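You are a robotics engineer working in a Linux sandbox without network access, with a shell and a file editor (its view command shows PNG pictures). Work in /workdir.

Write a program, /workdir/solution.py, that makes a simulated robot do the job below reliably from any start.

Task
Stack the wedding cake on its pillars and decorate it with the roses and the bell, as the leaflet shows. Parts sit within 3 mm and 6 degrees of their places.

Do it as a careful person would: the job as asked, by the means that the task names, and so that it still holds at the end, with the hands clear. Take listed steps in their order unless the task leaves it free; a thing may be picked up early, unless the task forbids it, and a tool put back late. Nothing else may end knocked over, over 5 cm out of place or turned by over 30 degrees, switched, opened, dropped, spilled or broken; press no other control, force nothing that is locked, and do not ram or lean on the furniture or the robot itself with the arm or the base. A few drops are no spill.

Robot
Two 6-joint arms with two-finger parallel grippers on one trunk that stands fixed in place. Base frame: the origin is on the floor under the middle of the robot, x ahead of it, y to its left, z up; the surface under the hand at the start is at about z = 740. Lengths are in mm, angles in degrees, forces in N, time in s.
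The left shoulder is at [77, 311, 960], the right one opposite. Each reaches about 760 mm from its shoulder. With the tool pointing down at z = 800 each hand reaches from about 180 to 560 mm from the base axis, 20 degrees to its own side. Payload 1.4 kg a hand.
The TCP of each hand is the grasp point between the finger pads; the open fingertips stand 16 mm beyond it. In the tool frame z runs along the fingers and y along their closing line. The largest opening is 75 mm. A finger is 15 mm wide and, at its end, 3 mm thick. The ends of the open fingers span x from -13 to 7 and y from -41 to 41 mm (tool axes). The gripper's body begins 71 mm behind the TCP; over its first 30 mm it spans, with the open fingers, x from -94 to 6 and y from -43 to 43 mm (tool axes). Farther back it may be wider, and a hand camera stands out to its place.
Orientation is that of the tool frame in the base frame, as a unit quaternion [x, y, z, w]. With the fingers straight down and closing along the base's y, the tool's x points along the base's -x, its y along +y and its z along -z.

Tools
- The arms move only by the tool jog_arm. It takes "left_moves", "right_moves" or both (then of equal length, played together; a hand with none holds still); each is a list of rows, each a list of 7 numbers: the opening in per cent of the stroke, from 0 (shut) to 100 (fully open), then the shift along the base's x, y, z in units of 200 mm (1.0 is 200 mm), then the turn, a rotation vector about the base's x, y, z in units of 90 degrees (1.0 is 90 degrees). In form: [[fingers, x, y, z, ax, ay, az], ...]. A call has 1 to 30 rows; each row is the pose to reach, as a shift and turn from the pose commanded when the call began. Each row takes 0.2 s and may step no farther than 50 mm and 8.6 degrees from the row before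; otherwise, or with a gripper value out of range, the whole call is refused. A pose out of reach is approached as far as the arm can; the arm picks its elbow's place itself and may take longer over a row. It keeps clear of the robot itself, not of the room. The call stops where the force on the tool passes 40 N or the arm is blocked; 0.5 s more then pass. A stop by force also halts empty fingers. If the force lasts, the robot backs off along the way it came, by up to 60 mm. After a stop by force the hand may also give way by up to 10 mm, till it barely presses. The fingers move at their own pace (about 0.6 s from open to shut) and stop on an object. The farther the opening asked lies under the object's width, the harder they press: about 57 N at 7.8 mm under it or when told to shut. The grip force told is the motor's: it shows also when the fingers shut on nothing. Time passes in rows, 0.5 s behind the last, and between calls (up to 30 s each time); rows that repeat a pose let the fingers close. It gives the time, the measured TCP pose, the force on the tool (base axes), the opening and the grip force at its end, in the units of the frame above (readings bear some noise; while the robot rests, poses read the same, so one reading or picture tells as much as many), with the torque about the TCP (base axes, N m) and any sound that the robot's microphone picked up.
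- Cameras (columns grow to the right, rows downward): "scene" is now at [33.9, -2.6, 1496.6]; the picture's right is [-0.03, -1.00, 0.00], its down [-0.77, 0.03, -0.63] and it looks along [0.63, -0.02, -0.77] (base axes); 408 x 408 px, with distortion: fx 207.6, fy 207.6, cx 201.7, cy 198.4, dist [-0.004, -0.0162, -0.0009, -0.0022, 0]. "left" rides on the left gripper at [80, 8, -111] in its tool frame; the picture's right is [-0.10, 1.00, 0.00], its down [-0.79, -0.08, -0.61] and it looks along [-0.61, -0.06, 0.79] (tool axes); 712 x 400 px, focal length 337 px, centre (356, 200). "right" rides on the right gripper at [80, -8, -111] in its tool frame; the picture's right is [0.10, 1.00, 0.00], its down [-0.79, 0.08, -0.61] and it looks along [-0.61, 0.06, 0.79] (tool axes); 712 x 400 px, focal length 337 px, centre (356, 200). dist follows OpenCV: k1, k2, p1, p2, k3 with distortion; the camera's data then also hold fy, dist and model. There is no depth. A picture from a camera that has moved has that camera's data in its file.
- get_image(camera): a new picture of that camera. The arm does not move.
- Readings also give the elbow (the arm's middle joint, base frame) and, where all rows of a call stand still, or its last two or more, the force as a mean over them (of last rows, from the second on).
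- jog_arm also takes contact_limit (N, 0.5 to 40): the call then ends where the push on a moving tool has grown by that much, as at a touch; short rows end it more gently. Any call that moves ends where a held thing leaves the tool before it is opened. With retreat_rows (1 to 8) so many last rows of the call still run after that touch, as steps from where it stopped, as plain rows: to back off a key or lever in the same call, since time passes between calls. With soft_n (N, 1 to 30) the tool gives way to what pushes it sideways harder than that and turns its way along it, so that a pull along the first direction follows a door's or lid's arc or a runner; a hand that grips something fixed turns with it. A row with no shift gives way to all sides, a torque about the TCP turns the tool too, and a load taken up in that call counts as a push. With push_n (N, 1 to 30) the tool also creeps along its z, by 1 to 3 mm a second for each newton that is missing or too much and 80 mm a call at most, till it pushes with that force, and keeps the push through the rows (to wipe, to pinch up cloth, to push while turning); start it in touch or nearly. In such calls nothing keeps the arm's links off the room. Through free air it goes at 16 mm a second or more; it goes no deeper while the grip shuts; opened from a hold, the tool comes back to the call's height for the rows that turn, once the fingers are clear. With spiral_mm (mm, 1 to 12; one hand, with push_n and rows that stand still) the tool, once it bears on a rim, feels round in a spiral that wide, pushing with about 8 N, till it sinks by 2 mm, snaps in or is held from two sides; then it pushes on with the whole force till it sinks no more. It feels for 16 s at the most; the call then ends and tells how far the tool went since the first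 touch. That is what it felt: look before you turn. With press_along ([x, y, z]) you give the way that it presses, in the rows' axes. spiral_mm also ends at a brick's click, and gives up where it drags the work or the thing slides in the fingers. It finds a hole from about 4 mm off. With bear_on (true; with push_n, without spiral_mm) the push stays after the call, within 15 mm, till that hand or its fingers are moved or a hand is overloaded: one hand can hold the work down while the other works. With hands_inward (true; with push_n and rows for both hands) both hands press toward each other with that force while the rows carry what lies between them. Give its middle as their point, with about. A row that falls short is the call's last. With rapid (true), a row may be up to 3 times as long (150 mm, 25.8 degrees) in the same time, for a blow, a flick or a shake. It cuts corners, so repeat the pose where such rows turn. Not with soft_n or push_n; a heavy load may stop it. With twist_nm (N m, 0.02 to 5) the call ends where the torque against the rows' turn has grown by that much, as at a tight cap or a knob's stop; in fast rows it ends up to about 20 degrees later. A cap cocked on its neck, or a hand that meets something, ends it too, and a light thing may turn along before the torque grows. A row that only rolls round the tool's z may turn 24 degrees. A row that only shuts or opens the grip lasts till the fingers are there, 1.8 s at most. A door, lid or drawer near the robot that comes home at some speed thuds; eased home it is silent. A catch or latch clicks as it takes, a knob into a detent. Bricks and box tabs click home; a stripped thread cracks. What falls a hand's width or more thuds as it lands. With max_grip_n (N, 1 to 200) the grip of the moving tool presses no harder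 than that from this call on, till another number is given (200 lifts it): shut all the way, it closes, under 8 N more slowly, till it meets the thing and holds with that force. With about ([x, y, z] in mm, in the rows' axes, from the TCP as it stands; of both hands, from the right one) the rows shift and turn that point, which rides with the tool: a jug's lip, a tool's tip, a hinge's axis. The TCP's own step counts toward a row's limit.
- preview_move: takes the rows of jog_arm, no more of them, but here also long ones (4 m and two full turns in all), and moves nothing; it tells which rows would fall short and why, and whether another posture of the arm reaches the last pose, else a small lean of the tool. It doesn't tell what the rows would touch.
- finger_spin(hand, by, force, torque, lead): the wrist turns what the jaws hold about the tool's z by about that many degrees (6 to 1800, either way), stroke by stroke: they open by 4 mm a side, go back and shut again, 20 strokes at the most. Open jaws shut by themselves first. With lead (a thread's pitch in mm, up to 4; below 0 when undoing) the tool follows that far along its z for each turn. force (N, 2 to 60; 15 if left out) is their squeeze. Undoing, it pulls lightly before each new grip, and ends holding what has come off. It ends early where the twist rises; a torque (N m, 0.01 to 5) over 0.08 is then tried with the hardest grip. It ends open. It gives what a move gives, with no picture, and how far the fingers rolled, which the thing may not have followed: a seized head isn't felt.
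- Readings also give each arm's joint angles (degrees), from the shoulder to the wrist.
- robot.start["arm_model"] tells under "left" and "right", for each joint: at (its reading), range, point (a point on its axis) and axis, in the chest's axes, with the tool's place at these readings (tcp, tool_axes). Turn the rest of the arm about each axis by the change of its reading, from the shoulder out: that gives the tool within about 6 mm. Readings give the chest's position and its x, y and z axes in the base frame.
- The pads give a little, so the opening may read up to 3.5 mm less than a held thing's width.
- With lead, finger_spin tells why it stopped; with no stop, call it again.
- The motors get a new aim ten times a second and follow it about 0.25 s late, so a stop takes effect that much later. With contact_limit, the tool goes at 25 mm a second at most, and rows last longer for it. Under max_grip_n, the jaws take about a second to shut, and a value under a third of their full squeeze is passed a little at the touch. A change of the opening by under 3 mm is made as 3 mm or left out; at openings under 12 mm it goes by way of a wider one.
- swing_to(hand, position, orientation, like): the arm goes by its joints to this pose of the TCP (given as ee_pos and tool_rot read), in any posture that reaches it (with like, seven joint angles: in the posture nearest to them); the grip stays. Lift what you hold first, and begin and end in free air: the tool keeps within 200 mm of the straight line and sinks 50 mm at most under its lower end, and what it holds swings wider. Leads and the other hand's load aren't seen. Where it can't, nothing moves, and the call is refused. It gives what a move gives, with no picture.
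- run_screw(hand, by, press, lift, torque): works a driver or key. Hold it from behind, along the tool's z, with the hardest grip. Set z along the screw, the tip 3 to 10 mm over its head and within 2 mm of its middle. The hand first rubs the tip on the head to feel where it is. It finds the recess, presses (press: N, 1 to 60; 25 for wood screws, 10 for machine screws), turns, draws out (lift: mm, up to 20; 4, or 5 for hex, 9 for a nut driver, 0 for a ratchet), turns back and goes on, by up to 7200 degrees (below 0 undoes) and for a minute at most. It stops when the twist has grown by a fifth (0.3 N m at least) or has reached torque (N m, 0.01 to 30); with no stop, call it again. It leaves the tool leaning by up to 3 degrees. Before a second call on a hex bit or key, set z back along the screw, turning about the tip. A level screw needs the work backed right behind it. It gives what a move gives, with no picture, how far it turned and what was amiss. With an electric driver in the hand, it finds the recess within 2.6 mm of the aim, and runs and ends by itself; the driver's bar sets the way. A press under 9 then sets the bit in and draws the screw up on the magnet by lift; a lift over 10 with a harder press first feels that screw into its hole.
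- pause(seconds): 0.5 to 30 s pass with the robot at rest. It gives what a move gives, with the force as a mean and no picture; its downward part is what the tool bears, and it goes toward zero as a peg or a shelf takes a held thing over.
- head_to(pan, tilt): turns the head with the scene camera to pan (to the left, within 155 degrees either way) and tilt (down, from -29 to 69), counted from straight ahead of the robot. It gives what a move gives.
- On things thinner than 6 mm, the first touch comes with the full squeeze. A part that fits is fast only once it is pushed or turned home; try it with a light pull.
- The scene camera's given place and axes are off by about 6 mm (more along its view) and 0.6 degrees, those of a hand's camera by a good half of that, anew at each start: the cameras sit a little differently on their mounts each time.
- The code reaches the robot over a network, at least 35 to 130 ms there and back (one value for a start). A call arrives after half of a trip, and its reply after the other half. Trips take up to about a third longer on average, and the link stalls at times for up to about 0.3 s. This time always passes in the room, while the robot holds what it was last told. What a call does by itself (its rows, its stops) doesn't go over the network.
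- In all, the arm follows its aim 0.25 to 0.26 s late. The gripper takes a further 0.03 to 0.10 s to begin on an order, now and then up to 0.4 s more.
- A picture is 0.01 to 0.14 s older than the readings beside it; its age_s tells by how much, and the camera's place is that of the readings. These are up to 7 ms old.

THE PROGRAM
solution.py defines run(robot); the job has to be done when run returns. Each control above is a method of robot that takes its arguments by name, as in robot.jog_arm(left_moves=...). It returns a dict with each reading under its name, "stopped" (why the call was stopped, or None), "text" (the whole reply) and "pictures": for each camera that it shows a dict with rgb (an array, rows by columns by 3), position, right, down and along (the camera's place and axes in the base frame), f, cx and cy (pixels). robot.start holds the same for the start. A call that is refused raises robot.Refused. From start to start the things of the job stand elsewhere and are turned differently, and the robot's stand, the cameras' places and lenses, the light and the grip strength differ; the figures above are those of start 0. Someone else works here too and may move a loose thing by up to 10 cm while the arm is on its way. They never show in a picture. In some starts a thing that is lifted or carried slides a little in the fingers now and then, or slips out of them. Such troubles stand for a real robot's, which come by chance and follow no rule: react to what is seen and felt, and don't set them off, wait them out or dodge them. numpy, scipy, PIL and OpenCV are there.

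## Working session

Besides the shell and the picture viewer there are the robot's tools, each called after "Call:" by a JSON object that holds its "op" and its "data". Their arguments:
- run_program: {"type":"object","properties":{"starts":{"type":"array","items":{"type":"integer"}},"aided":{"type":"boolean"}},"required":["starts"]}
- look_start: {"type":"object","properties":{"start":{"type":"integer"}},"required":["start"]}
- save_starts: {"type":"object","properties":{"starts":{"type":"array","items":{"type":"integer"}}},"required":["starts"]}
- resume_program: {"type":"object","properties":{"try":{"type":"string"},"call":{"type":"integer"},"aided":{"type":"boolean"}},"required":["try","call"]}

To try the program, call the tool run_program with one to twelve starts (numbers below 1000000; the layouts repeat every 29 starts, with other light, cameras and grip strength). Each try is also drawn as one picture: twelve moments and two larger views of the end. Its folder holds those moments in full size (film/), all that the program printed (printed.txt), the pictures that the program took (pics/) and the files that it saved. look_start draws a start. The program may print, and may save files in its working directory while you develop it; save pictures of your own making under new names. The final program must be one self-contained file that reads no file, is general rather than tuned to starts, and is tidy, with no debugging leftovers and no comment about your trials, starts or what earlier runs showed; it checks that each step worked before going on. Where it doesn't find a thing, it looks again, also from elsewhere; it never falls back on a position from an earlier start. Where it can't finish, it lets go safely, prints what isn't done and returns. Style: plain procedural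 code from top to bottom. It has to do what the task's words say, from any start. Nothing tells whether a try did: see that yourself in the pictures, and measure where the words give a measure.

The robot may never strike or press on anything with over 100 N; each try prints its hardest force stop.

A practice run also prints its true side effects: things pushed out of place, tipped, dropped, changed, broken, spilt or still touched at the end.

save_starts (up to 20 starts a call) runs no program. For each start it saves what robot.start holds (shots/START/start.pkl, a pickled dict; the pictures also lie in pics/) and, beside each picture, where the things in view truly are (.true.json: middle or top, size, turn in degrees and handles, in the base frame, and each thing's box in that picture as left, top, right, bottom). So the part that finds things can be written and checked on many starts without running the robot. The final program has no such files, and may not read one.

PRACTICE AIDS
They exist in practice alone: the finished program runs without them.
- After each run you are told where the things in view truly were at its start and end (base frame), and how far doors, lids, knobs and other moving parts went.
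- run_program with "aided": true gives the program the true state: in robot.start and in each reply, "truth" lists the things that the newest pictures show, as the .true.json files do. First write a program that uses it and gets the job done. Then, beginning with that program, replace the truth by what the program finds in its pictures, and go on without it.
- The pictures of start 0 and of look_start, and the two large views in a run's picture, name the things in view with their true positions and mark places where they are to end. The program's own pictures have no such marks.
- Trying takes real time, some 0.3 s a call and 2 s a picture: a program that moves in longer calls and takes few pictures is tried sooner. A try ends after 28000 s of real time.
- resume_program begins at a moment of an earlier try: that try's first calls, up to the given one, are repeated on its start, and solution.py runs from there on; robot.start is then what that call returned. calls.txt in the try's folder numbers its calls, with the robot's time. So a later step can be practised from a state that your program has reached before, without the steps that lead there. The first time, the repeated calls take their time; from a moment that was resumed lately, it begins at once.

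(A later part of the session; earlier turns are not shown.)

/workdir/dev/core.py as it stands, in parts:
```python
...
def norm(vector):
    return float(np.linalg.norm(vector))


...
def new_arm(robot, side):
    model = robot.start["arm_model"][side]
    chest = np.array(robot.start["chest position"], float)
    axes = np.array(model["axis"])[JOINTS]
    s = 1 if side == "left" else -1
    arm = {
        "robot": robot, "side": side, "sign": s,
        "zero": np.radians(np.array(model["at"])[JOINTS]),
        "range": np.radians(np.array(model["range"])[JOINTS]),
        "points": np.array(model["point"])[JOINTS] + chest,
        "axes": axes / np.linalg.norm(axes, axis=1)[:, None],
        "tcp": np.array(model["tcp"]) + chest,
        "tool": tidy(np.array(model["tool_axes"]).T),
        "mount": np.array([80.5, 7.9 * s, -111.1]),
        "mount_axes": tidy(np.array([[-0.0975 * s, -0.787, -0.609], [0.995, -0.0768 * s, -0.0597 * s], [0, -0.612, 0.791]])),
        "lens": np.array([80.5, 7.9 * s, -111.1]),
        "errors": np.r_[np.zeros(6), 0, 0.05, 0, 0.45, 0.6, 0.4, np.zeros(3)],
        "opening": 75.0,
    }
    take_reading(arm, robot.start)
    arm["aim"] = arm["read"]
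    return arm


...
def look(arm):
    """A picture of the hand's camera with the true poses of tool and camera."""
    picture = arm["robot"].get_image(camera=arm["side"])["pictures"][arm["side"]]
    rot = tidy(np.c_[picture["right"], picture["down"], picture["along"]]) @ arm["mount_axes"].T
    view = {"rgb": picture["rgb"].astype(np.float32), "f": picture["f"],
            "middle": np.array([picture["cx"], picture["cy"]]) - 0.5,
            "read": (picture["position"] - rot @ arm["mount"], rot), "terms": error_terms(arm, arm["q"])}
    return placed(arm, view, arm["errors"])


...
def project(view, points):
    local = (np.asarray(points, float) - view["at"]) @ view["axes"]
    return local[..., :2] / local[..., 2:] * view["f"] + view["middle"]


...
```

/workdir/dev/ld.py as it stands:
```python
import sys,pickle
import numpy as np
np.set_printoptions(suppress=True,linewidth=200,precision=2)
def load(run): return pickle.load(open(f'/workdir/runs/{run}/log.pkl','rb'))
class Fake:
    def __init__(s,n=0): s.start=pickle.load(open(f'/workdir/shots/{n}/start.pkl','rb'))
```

View /workdir/tmp/m.png

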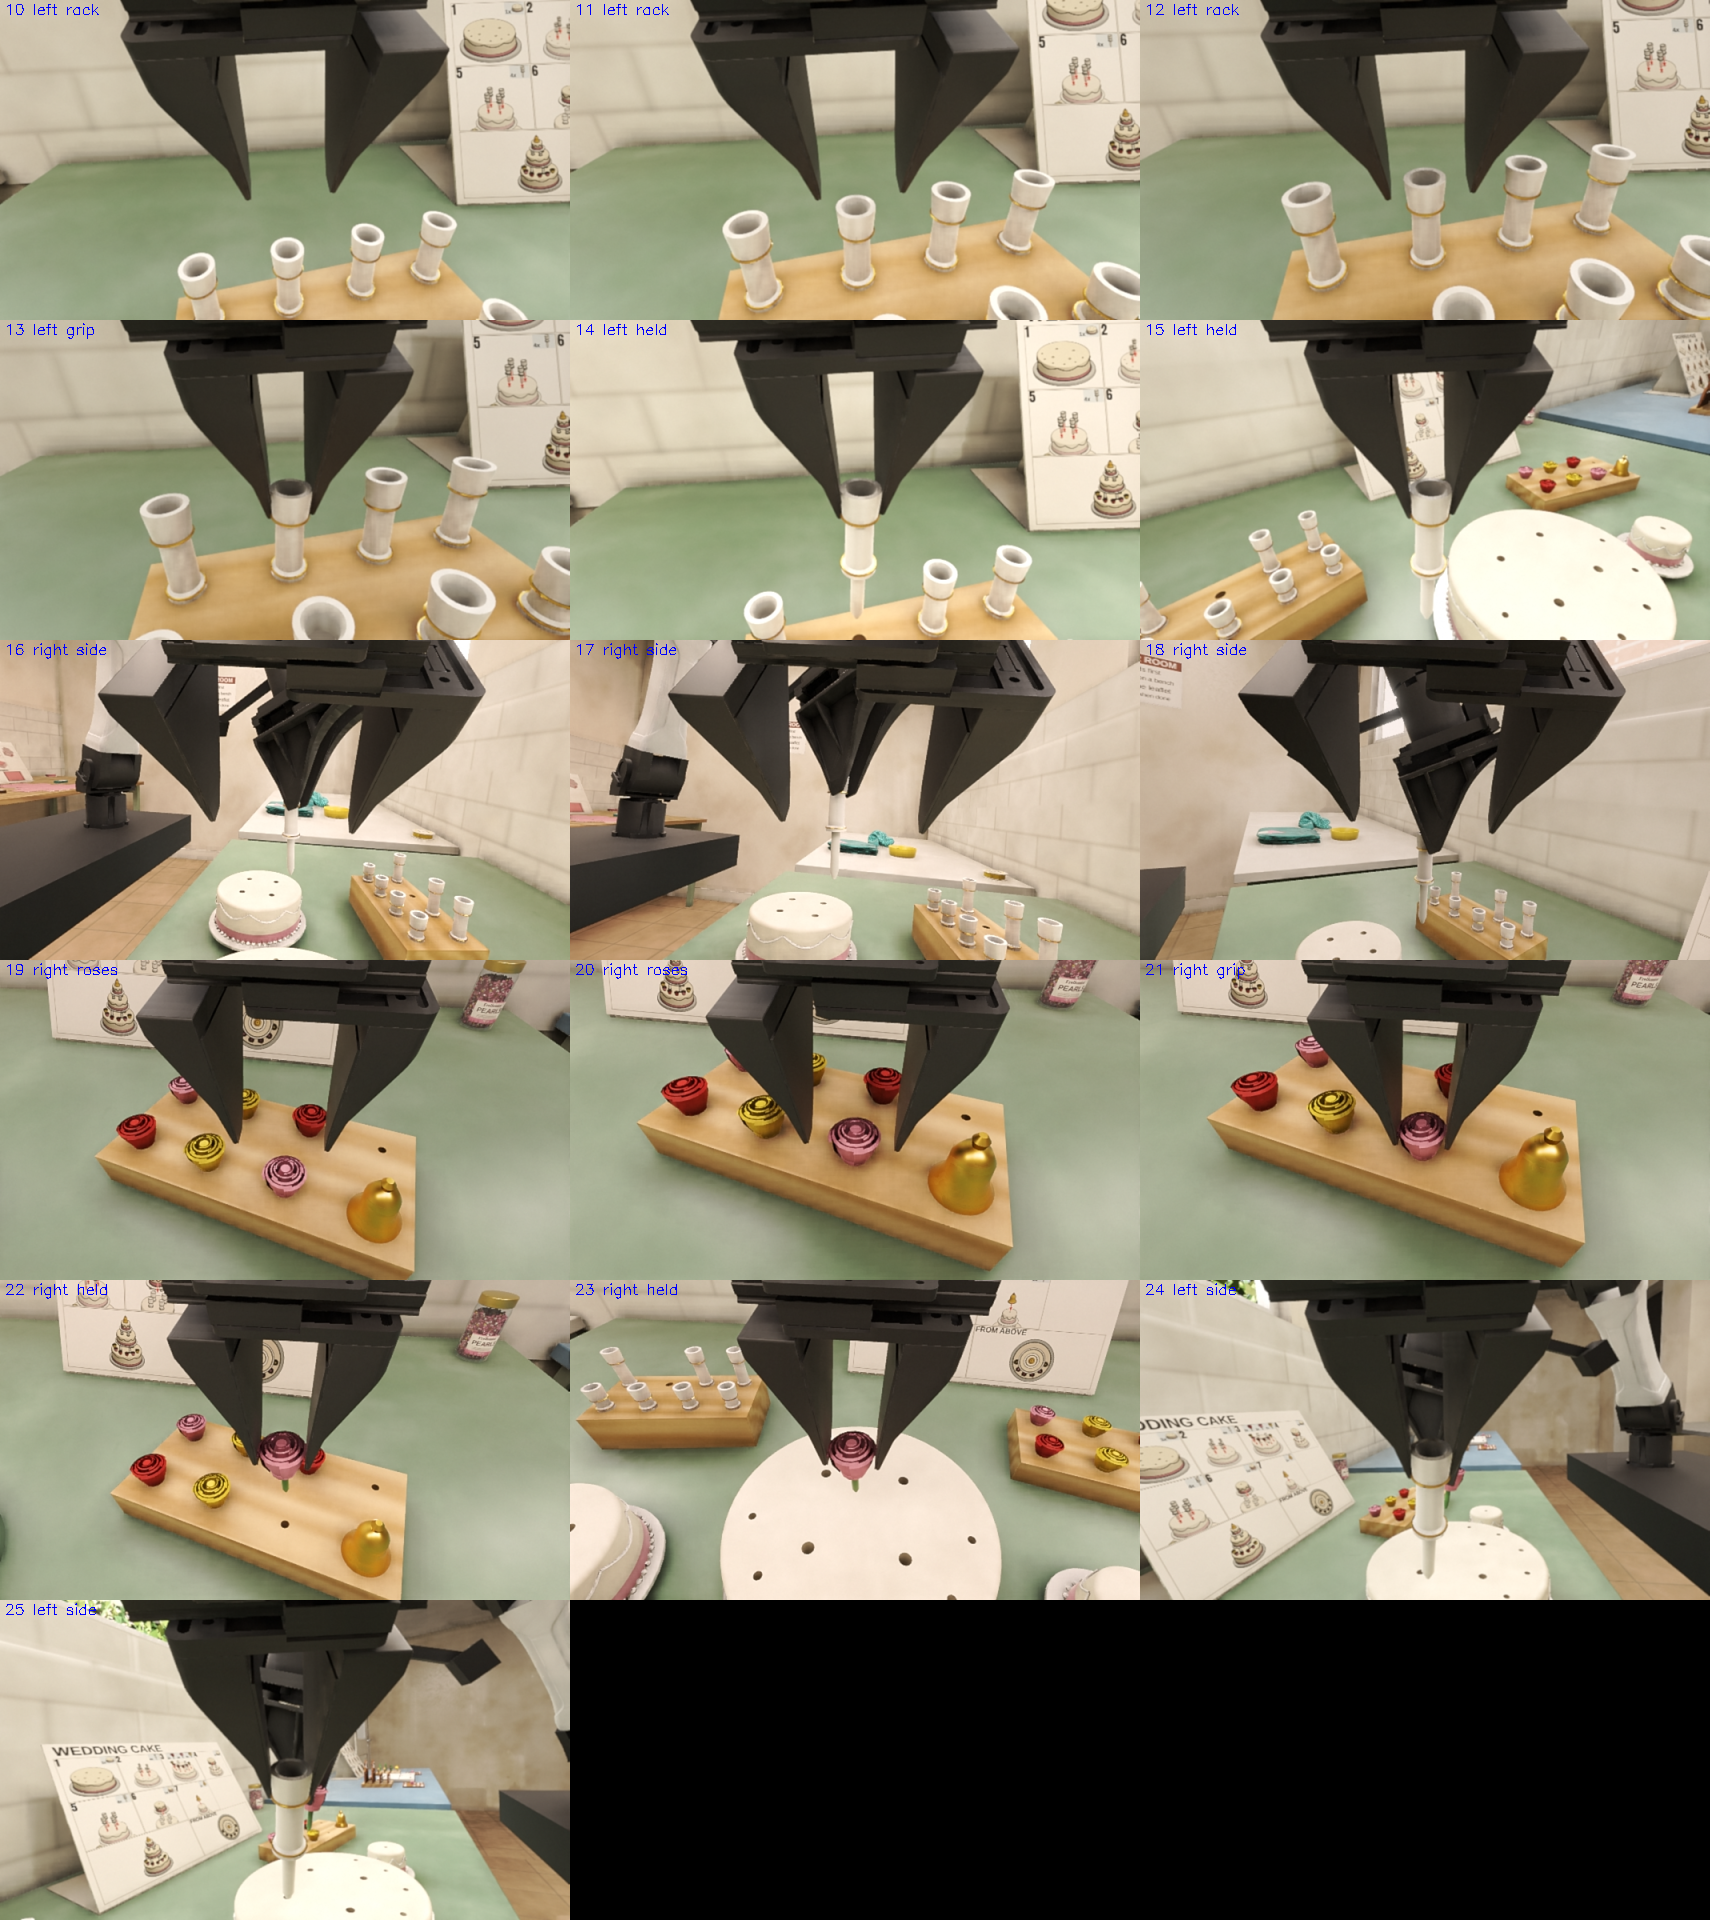

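```bash
cd /workdir; cat > tmp/b.py <<'E'
exec(open('/workdir/dev/geo.py').read())
ims=[]
for n in range(20):
    p=Fake(n).start['pictures']['scene']
    if n==0: print({k:(v if k!='rgb' else v.shape) for k,v in p.items()})
    X,Y=np.meshgrid(np.arange(760,200,-2.5),np.arange(500,-600,-2.5),indexing='ij')
    P=np.stack([X,Y,np.full_like(X,790)],-1).reshape(-1,3)
    A=np.c_[p['right'],p['down'],p['along']]
    loc=(P-p['position'])@A
    K=np.array([[p['f'],0,p['cx']-.5],[0,p.get('fy',p['f']),p['cy']-.5],[0,0,1]])
    uv=cv2.projectPoints(loc,np.zeros(3),np.zeros(3),K,np.array(p['dist'],float))[0].reshape(*X.shape,2).astype(np.float32)
    im=cv2.remap(p['rgb'],uv,None,cv2.INTER_CUBIC)[:,:,::-1].copy()
    cv2.putText(im,str(n),(4,14),0,0.5,(255,0,0),1); ims.append(im)
cv2.imwrite('tmp/m.png',np.vstack([np.hstack(ims[i:i+4]) for i in range(0,20,4)]))
E
python3 tmp/b.py
```

```text
{'position': array([  33.9,   -2.6, 1496.6]), 'right': array([-0.03, -1.  ,  0.  ]), 'down': array([-0.77,  0.03, -0.63]), 'along': array([ 0.63, -0.02, -0.77]), 'f': 207.6, 'cx': 201.7, 'cy': 198.4, 'fy': 207.6, 'dist': array([-0.  , -0.02, -0.  , -0.  ,  0.  ]), 'model': 'radial', 'age_s': 0.036, 'rgb': (408, 408, 3)}
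```

View /workdir/tmp/m.png

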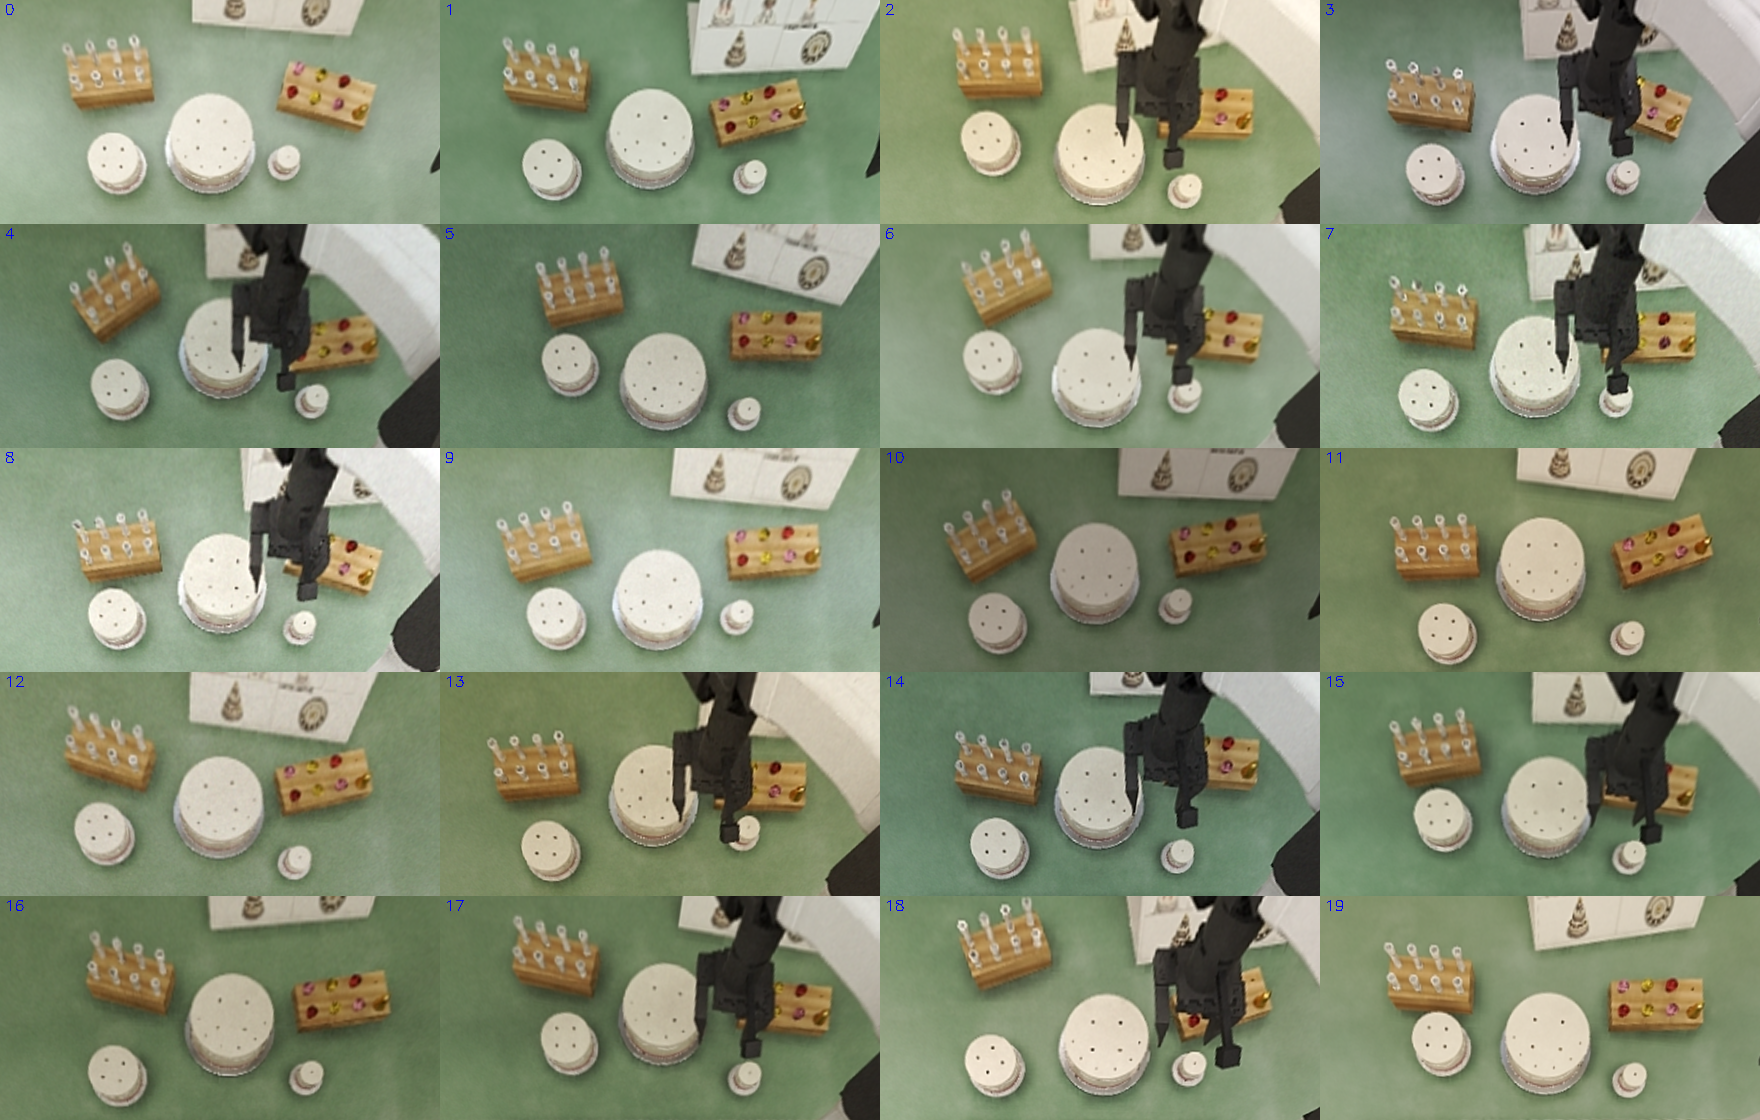

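```bash
cd /workdir; cat > tmp/b.py <<'E'
exec(open('/workdir/dev/geo.py').read())
V=[l for l in load('008_start0')['log'] if l['kind']=='view']
def crop(i,x,y,w=100,h=200,k=4):
    im=V[i]['view']['rgb'][::-1,::-1,::-1][y:y+h,x:x+w]
    return cv2.resize(im,None,fx=k,fy=k,interpolation=cv2.INTER_CUBIC)
a=np.hstack([crop(14,312,190),crop(12,160,200),crop(17,282,130),crop(13,612,200)])
b=np.hstack([crop(22,305,175,100,110),crop(20,305,165,100,110),crop(20,440,210,100,110),crop(19,420,260,100,110)])
cv2.imwrite('tmp/m.png',np.vstack([a,b]))
E
python3 tmp/b.py
```

```text
(no output)
```

View /workdir/tmp/m.png

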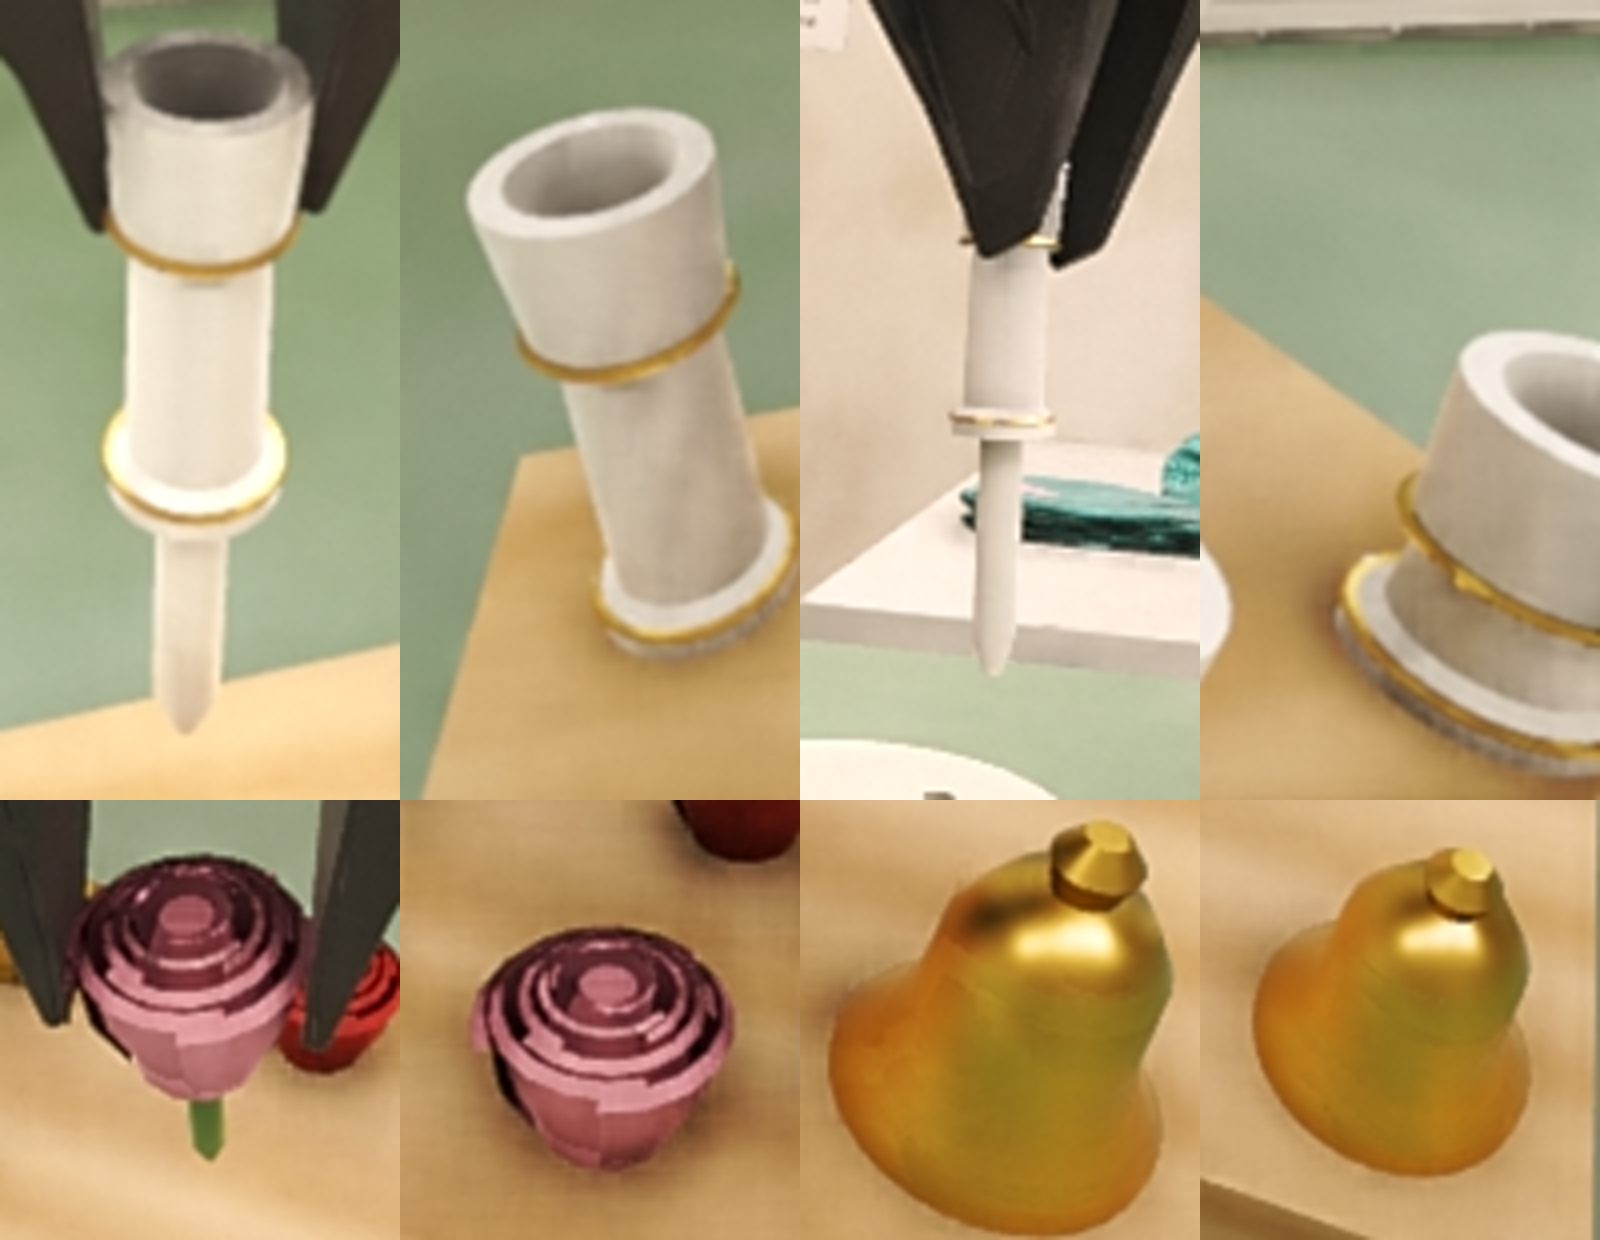

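```bash
cd /workdir; cat > dev/parts.py <<'E'


# ---------------------------------------------------------------- pillars, roses and bell in pictures

def pillar_profile(spike, height):
    return [(-spike, 1.2), (8 - spike, 3.7), (0, 3.7), (0, 10), (4, 10), (4, 7.5), (height - 16, 7.5), (height - 16, 10), (height, 10)]


ROSE_PROFILE = [(-22, 0.6), (-18, 2.3), (0, 2.3), (0, 7), (8, 11), (19, 14), (22, 9)]
BELL_PROFILE = [(-22, 0.6), (-18, 2.3), (0, 2.3), (0, 17), (3, 16.5), (10, 12.5), (22, 10.5), (28, 8), (31, 3), (33, 3), (36, 4.3), (39, 2)]
PARTS = {
    "tall pillar": {"profile": pillar_profile(44, 50), "rings": (3.5, 34), "colour": (0, 0), "spread": 0.3},
    "short pillar": {"profile": pillar_profile(33, 30), "rings": (3.5, 14), "colour": (0, 0), "spread": 0.3},
    "red rose": {"profile": ROSE_PROFILE, "rings": (), "colour": (1.3, 0), "spread": 0.9},
    "pink rose": {"profile": ROSE_PROFILE, "rings": (), "colour": (0.55, 0.2), "spread": 0.5},
    "yellow rose": {"profile": ROSE_PROFILE, "rings": (), "colour": (0.1, -1.4), "spread": 0.8},
    "bell": {"profile": BELL_PROFILE, "rings": (), "colour": (0.3, -1.4), "spread": 0.8},
}
STEM = {"colour": (-0.4, -0.9), "spread": 0.7}


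def likeness(view, part):
    """How near each pixel's colour is to the part's, from 0 to 1."""
    rgb = np.log(cv2.GaussianBlur(view["rgb"], (0, 0), 0.7) / view["white"] + 8)
    redness, blueness = rgb[..., 0] - rgb[..., 1], np.maximum(rgb[..., 2] - rgb[..., 1], -1.4)
    near = 1 - np.hypot(np.minimum(redness, 1.3) - part["colour"][0], blueness - part["colour"][1]) / part["spread"]
    return np.clip(1.5 * near, 0, 1) * np.clip((view["rgb"].max(2) - 45) / 50, 0, 1)


def silhouette(view, part, seat, axis, planted, corner, size, zoom):
    """The part as the camera would see it, in a window of the picture."""
    side = np.cross(axis, view["at"] - seat)
    side /= norm(side)
    angles = np.linspace(0, 2 * np.pi, 32, endpoint=False)
    circle = np.outer(np.cos(angles), side) + np.outer(np.sin(angles), np.cross(side, axis))

    def ring(height, radius):
        pixels = (project(view, seat + height * axis + radius * circle) - corner + 0.5) * zoom - 0.5
        return np.round(pixels * 16).astype(np.int32)

    canvas = np.zeros((size[1] * zoom, size[0] * zoom), np.uint8)
    rings = [ring(*point) for point in part["profile"][3 if planted else 0:]]
    for lower, upper in zip(rings, rings[1:]):
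        cv2.fillConvexPoly(canvas, cv2.convexHull(np.vstack([lower, upper])), 1, shift=4)
    for height in part["rings"]:
        cv2.fillPoly(canvas, [np.vstack([ring(height + 0.8, 10.4)[:17], ring(height - 0.8, 10.4)[16::-1]])], 0, shift=4)
    return canvas
E
cat > tmp/b.py <<'E'
exec(open('/workdir/dev/geo.py').read()); exec(open('/workdir/dev/parts.py').read())
V=[l for l in load('008_start0')['log'] if l['kind']=='view']
def vw(i):
    v=dict(V[i]['view']); v['rgb']=v['rgb'].astype(np.float32)
    c=V[1 if V[i]['side']=='right' else 6]['view']['rgb'][60:140,300:400].reshape(-1,3); w=np.median(c,0); v['white']=w/w.mean(); return v
for i in (1,6): print(np.median(V[i]['view']['rgb'][60:140,300:400].reshape(-1,3),0))
ims=[]
for i,k in ((12,'tall pillar'),(15,'tall pillar'),(19,'red rose'),(19,'pink rose'),(19,'yellow rose'),(22,None)):
    m=likeness(vw(i),PARTS[k] if k else STEM)
    ims.append((255*m[::-1,::-1]).astype(np.uint8))
cv2.imwrite('tmp/m.png',np.vstack([np.hstack(ims[i:i+2]) for i in (0,2,4)]))
v=vw(19); l=np.log(v['rgb']/v['white']+8)[::-1,::-1]
for n,(x,y) in dict(red=(168,222),pink=(356,283),yel=(256,247),bell=(468,320),bell2=(445,320),wood=(300,300),green=(100,330)).items():
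    q=l[y-3:y+3,x-3:x+3].reshape(-1,3).mean(0); print(n,q[0]-q[1],q[2]-q[1])
v=vw(22); q=np.log(v['rgb']/v['white']+8)[::-1,::-1][254:260,355:358].reshape(-1,3).mean(0); print('stem',q[0]-q[1],q[2]-q[1])
E
python3 tmp/b.py
```

```text
[245. 227. 209.]
[253. 242. 222.]
red 1.1236810126321881 -0.08500426801889516
pink 0.3394706181568381 0.11699213547376797
yel 0.10102684307347864 -1.1337947232887746
bell 0.14983015542658684 -1.1788993669796697
bell2 0.31094032903226676 -1.2900785767676743
wood 0.13047550002112285 -0.2460538290912604
green -0.12673718306446968 -0.091453524818915
stem -0.25242749083458715 -0.6646761364646583
```

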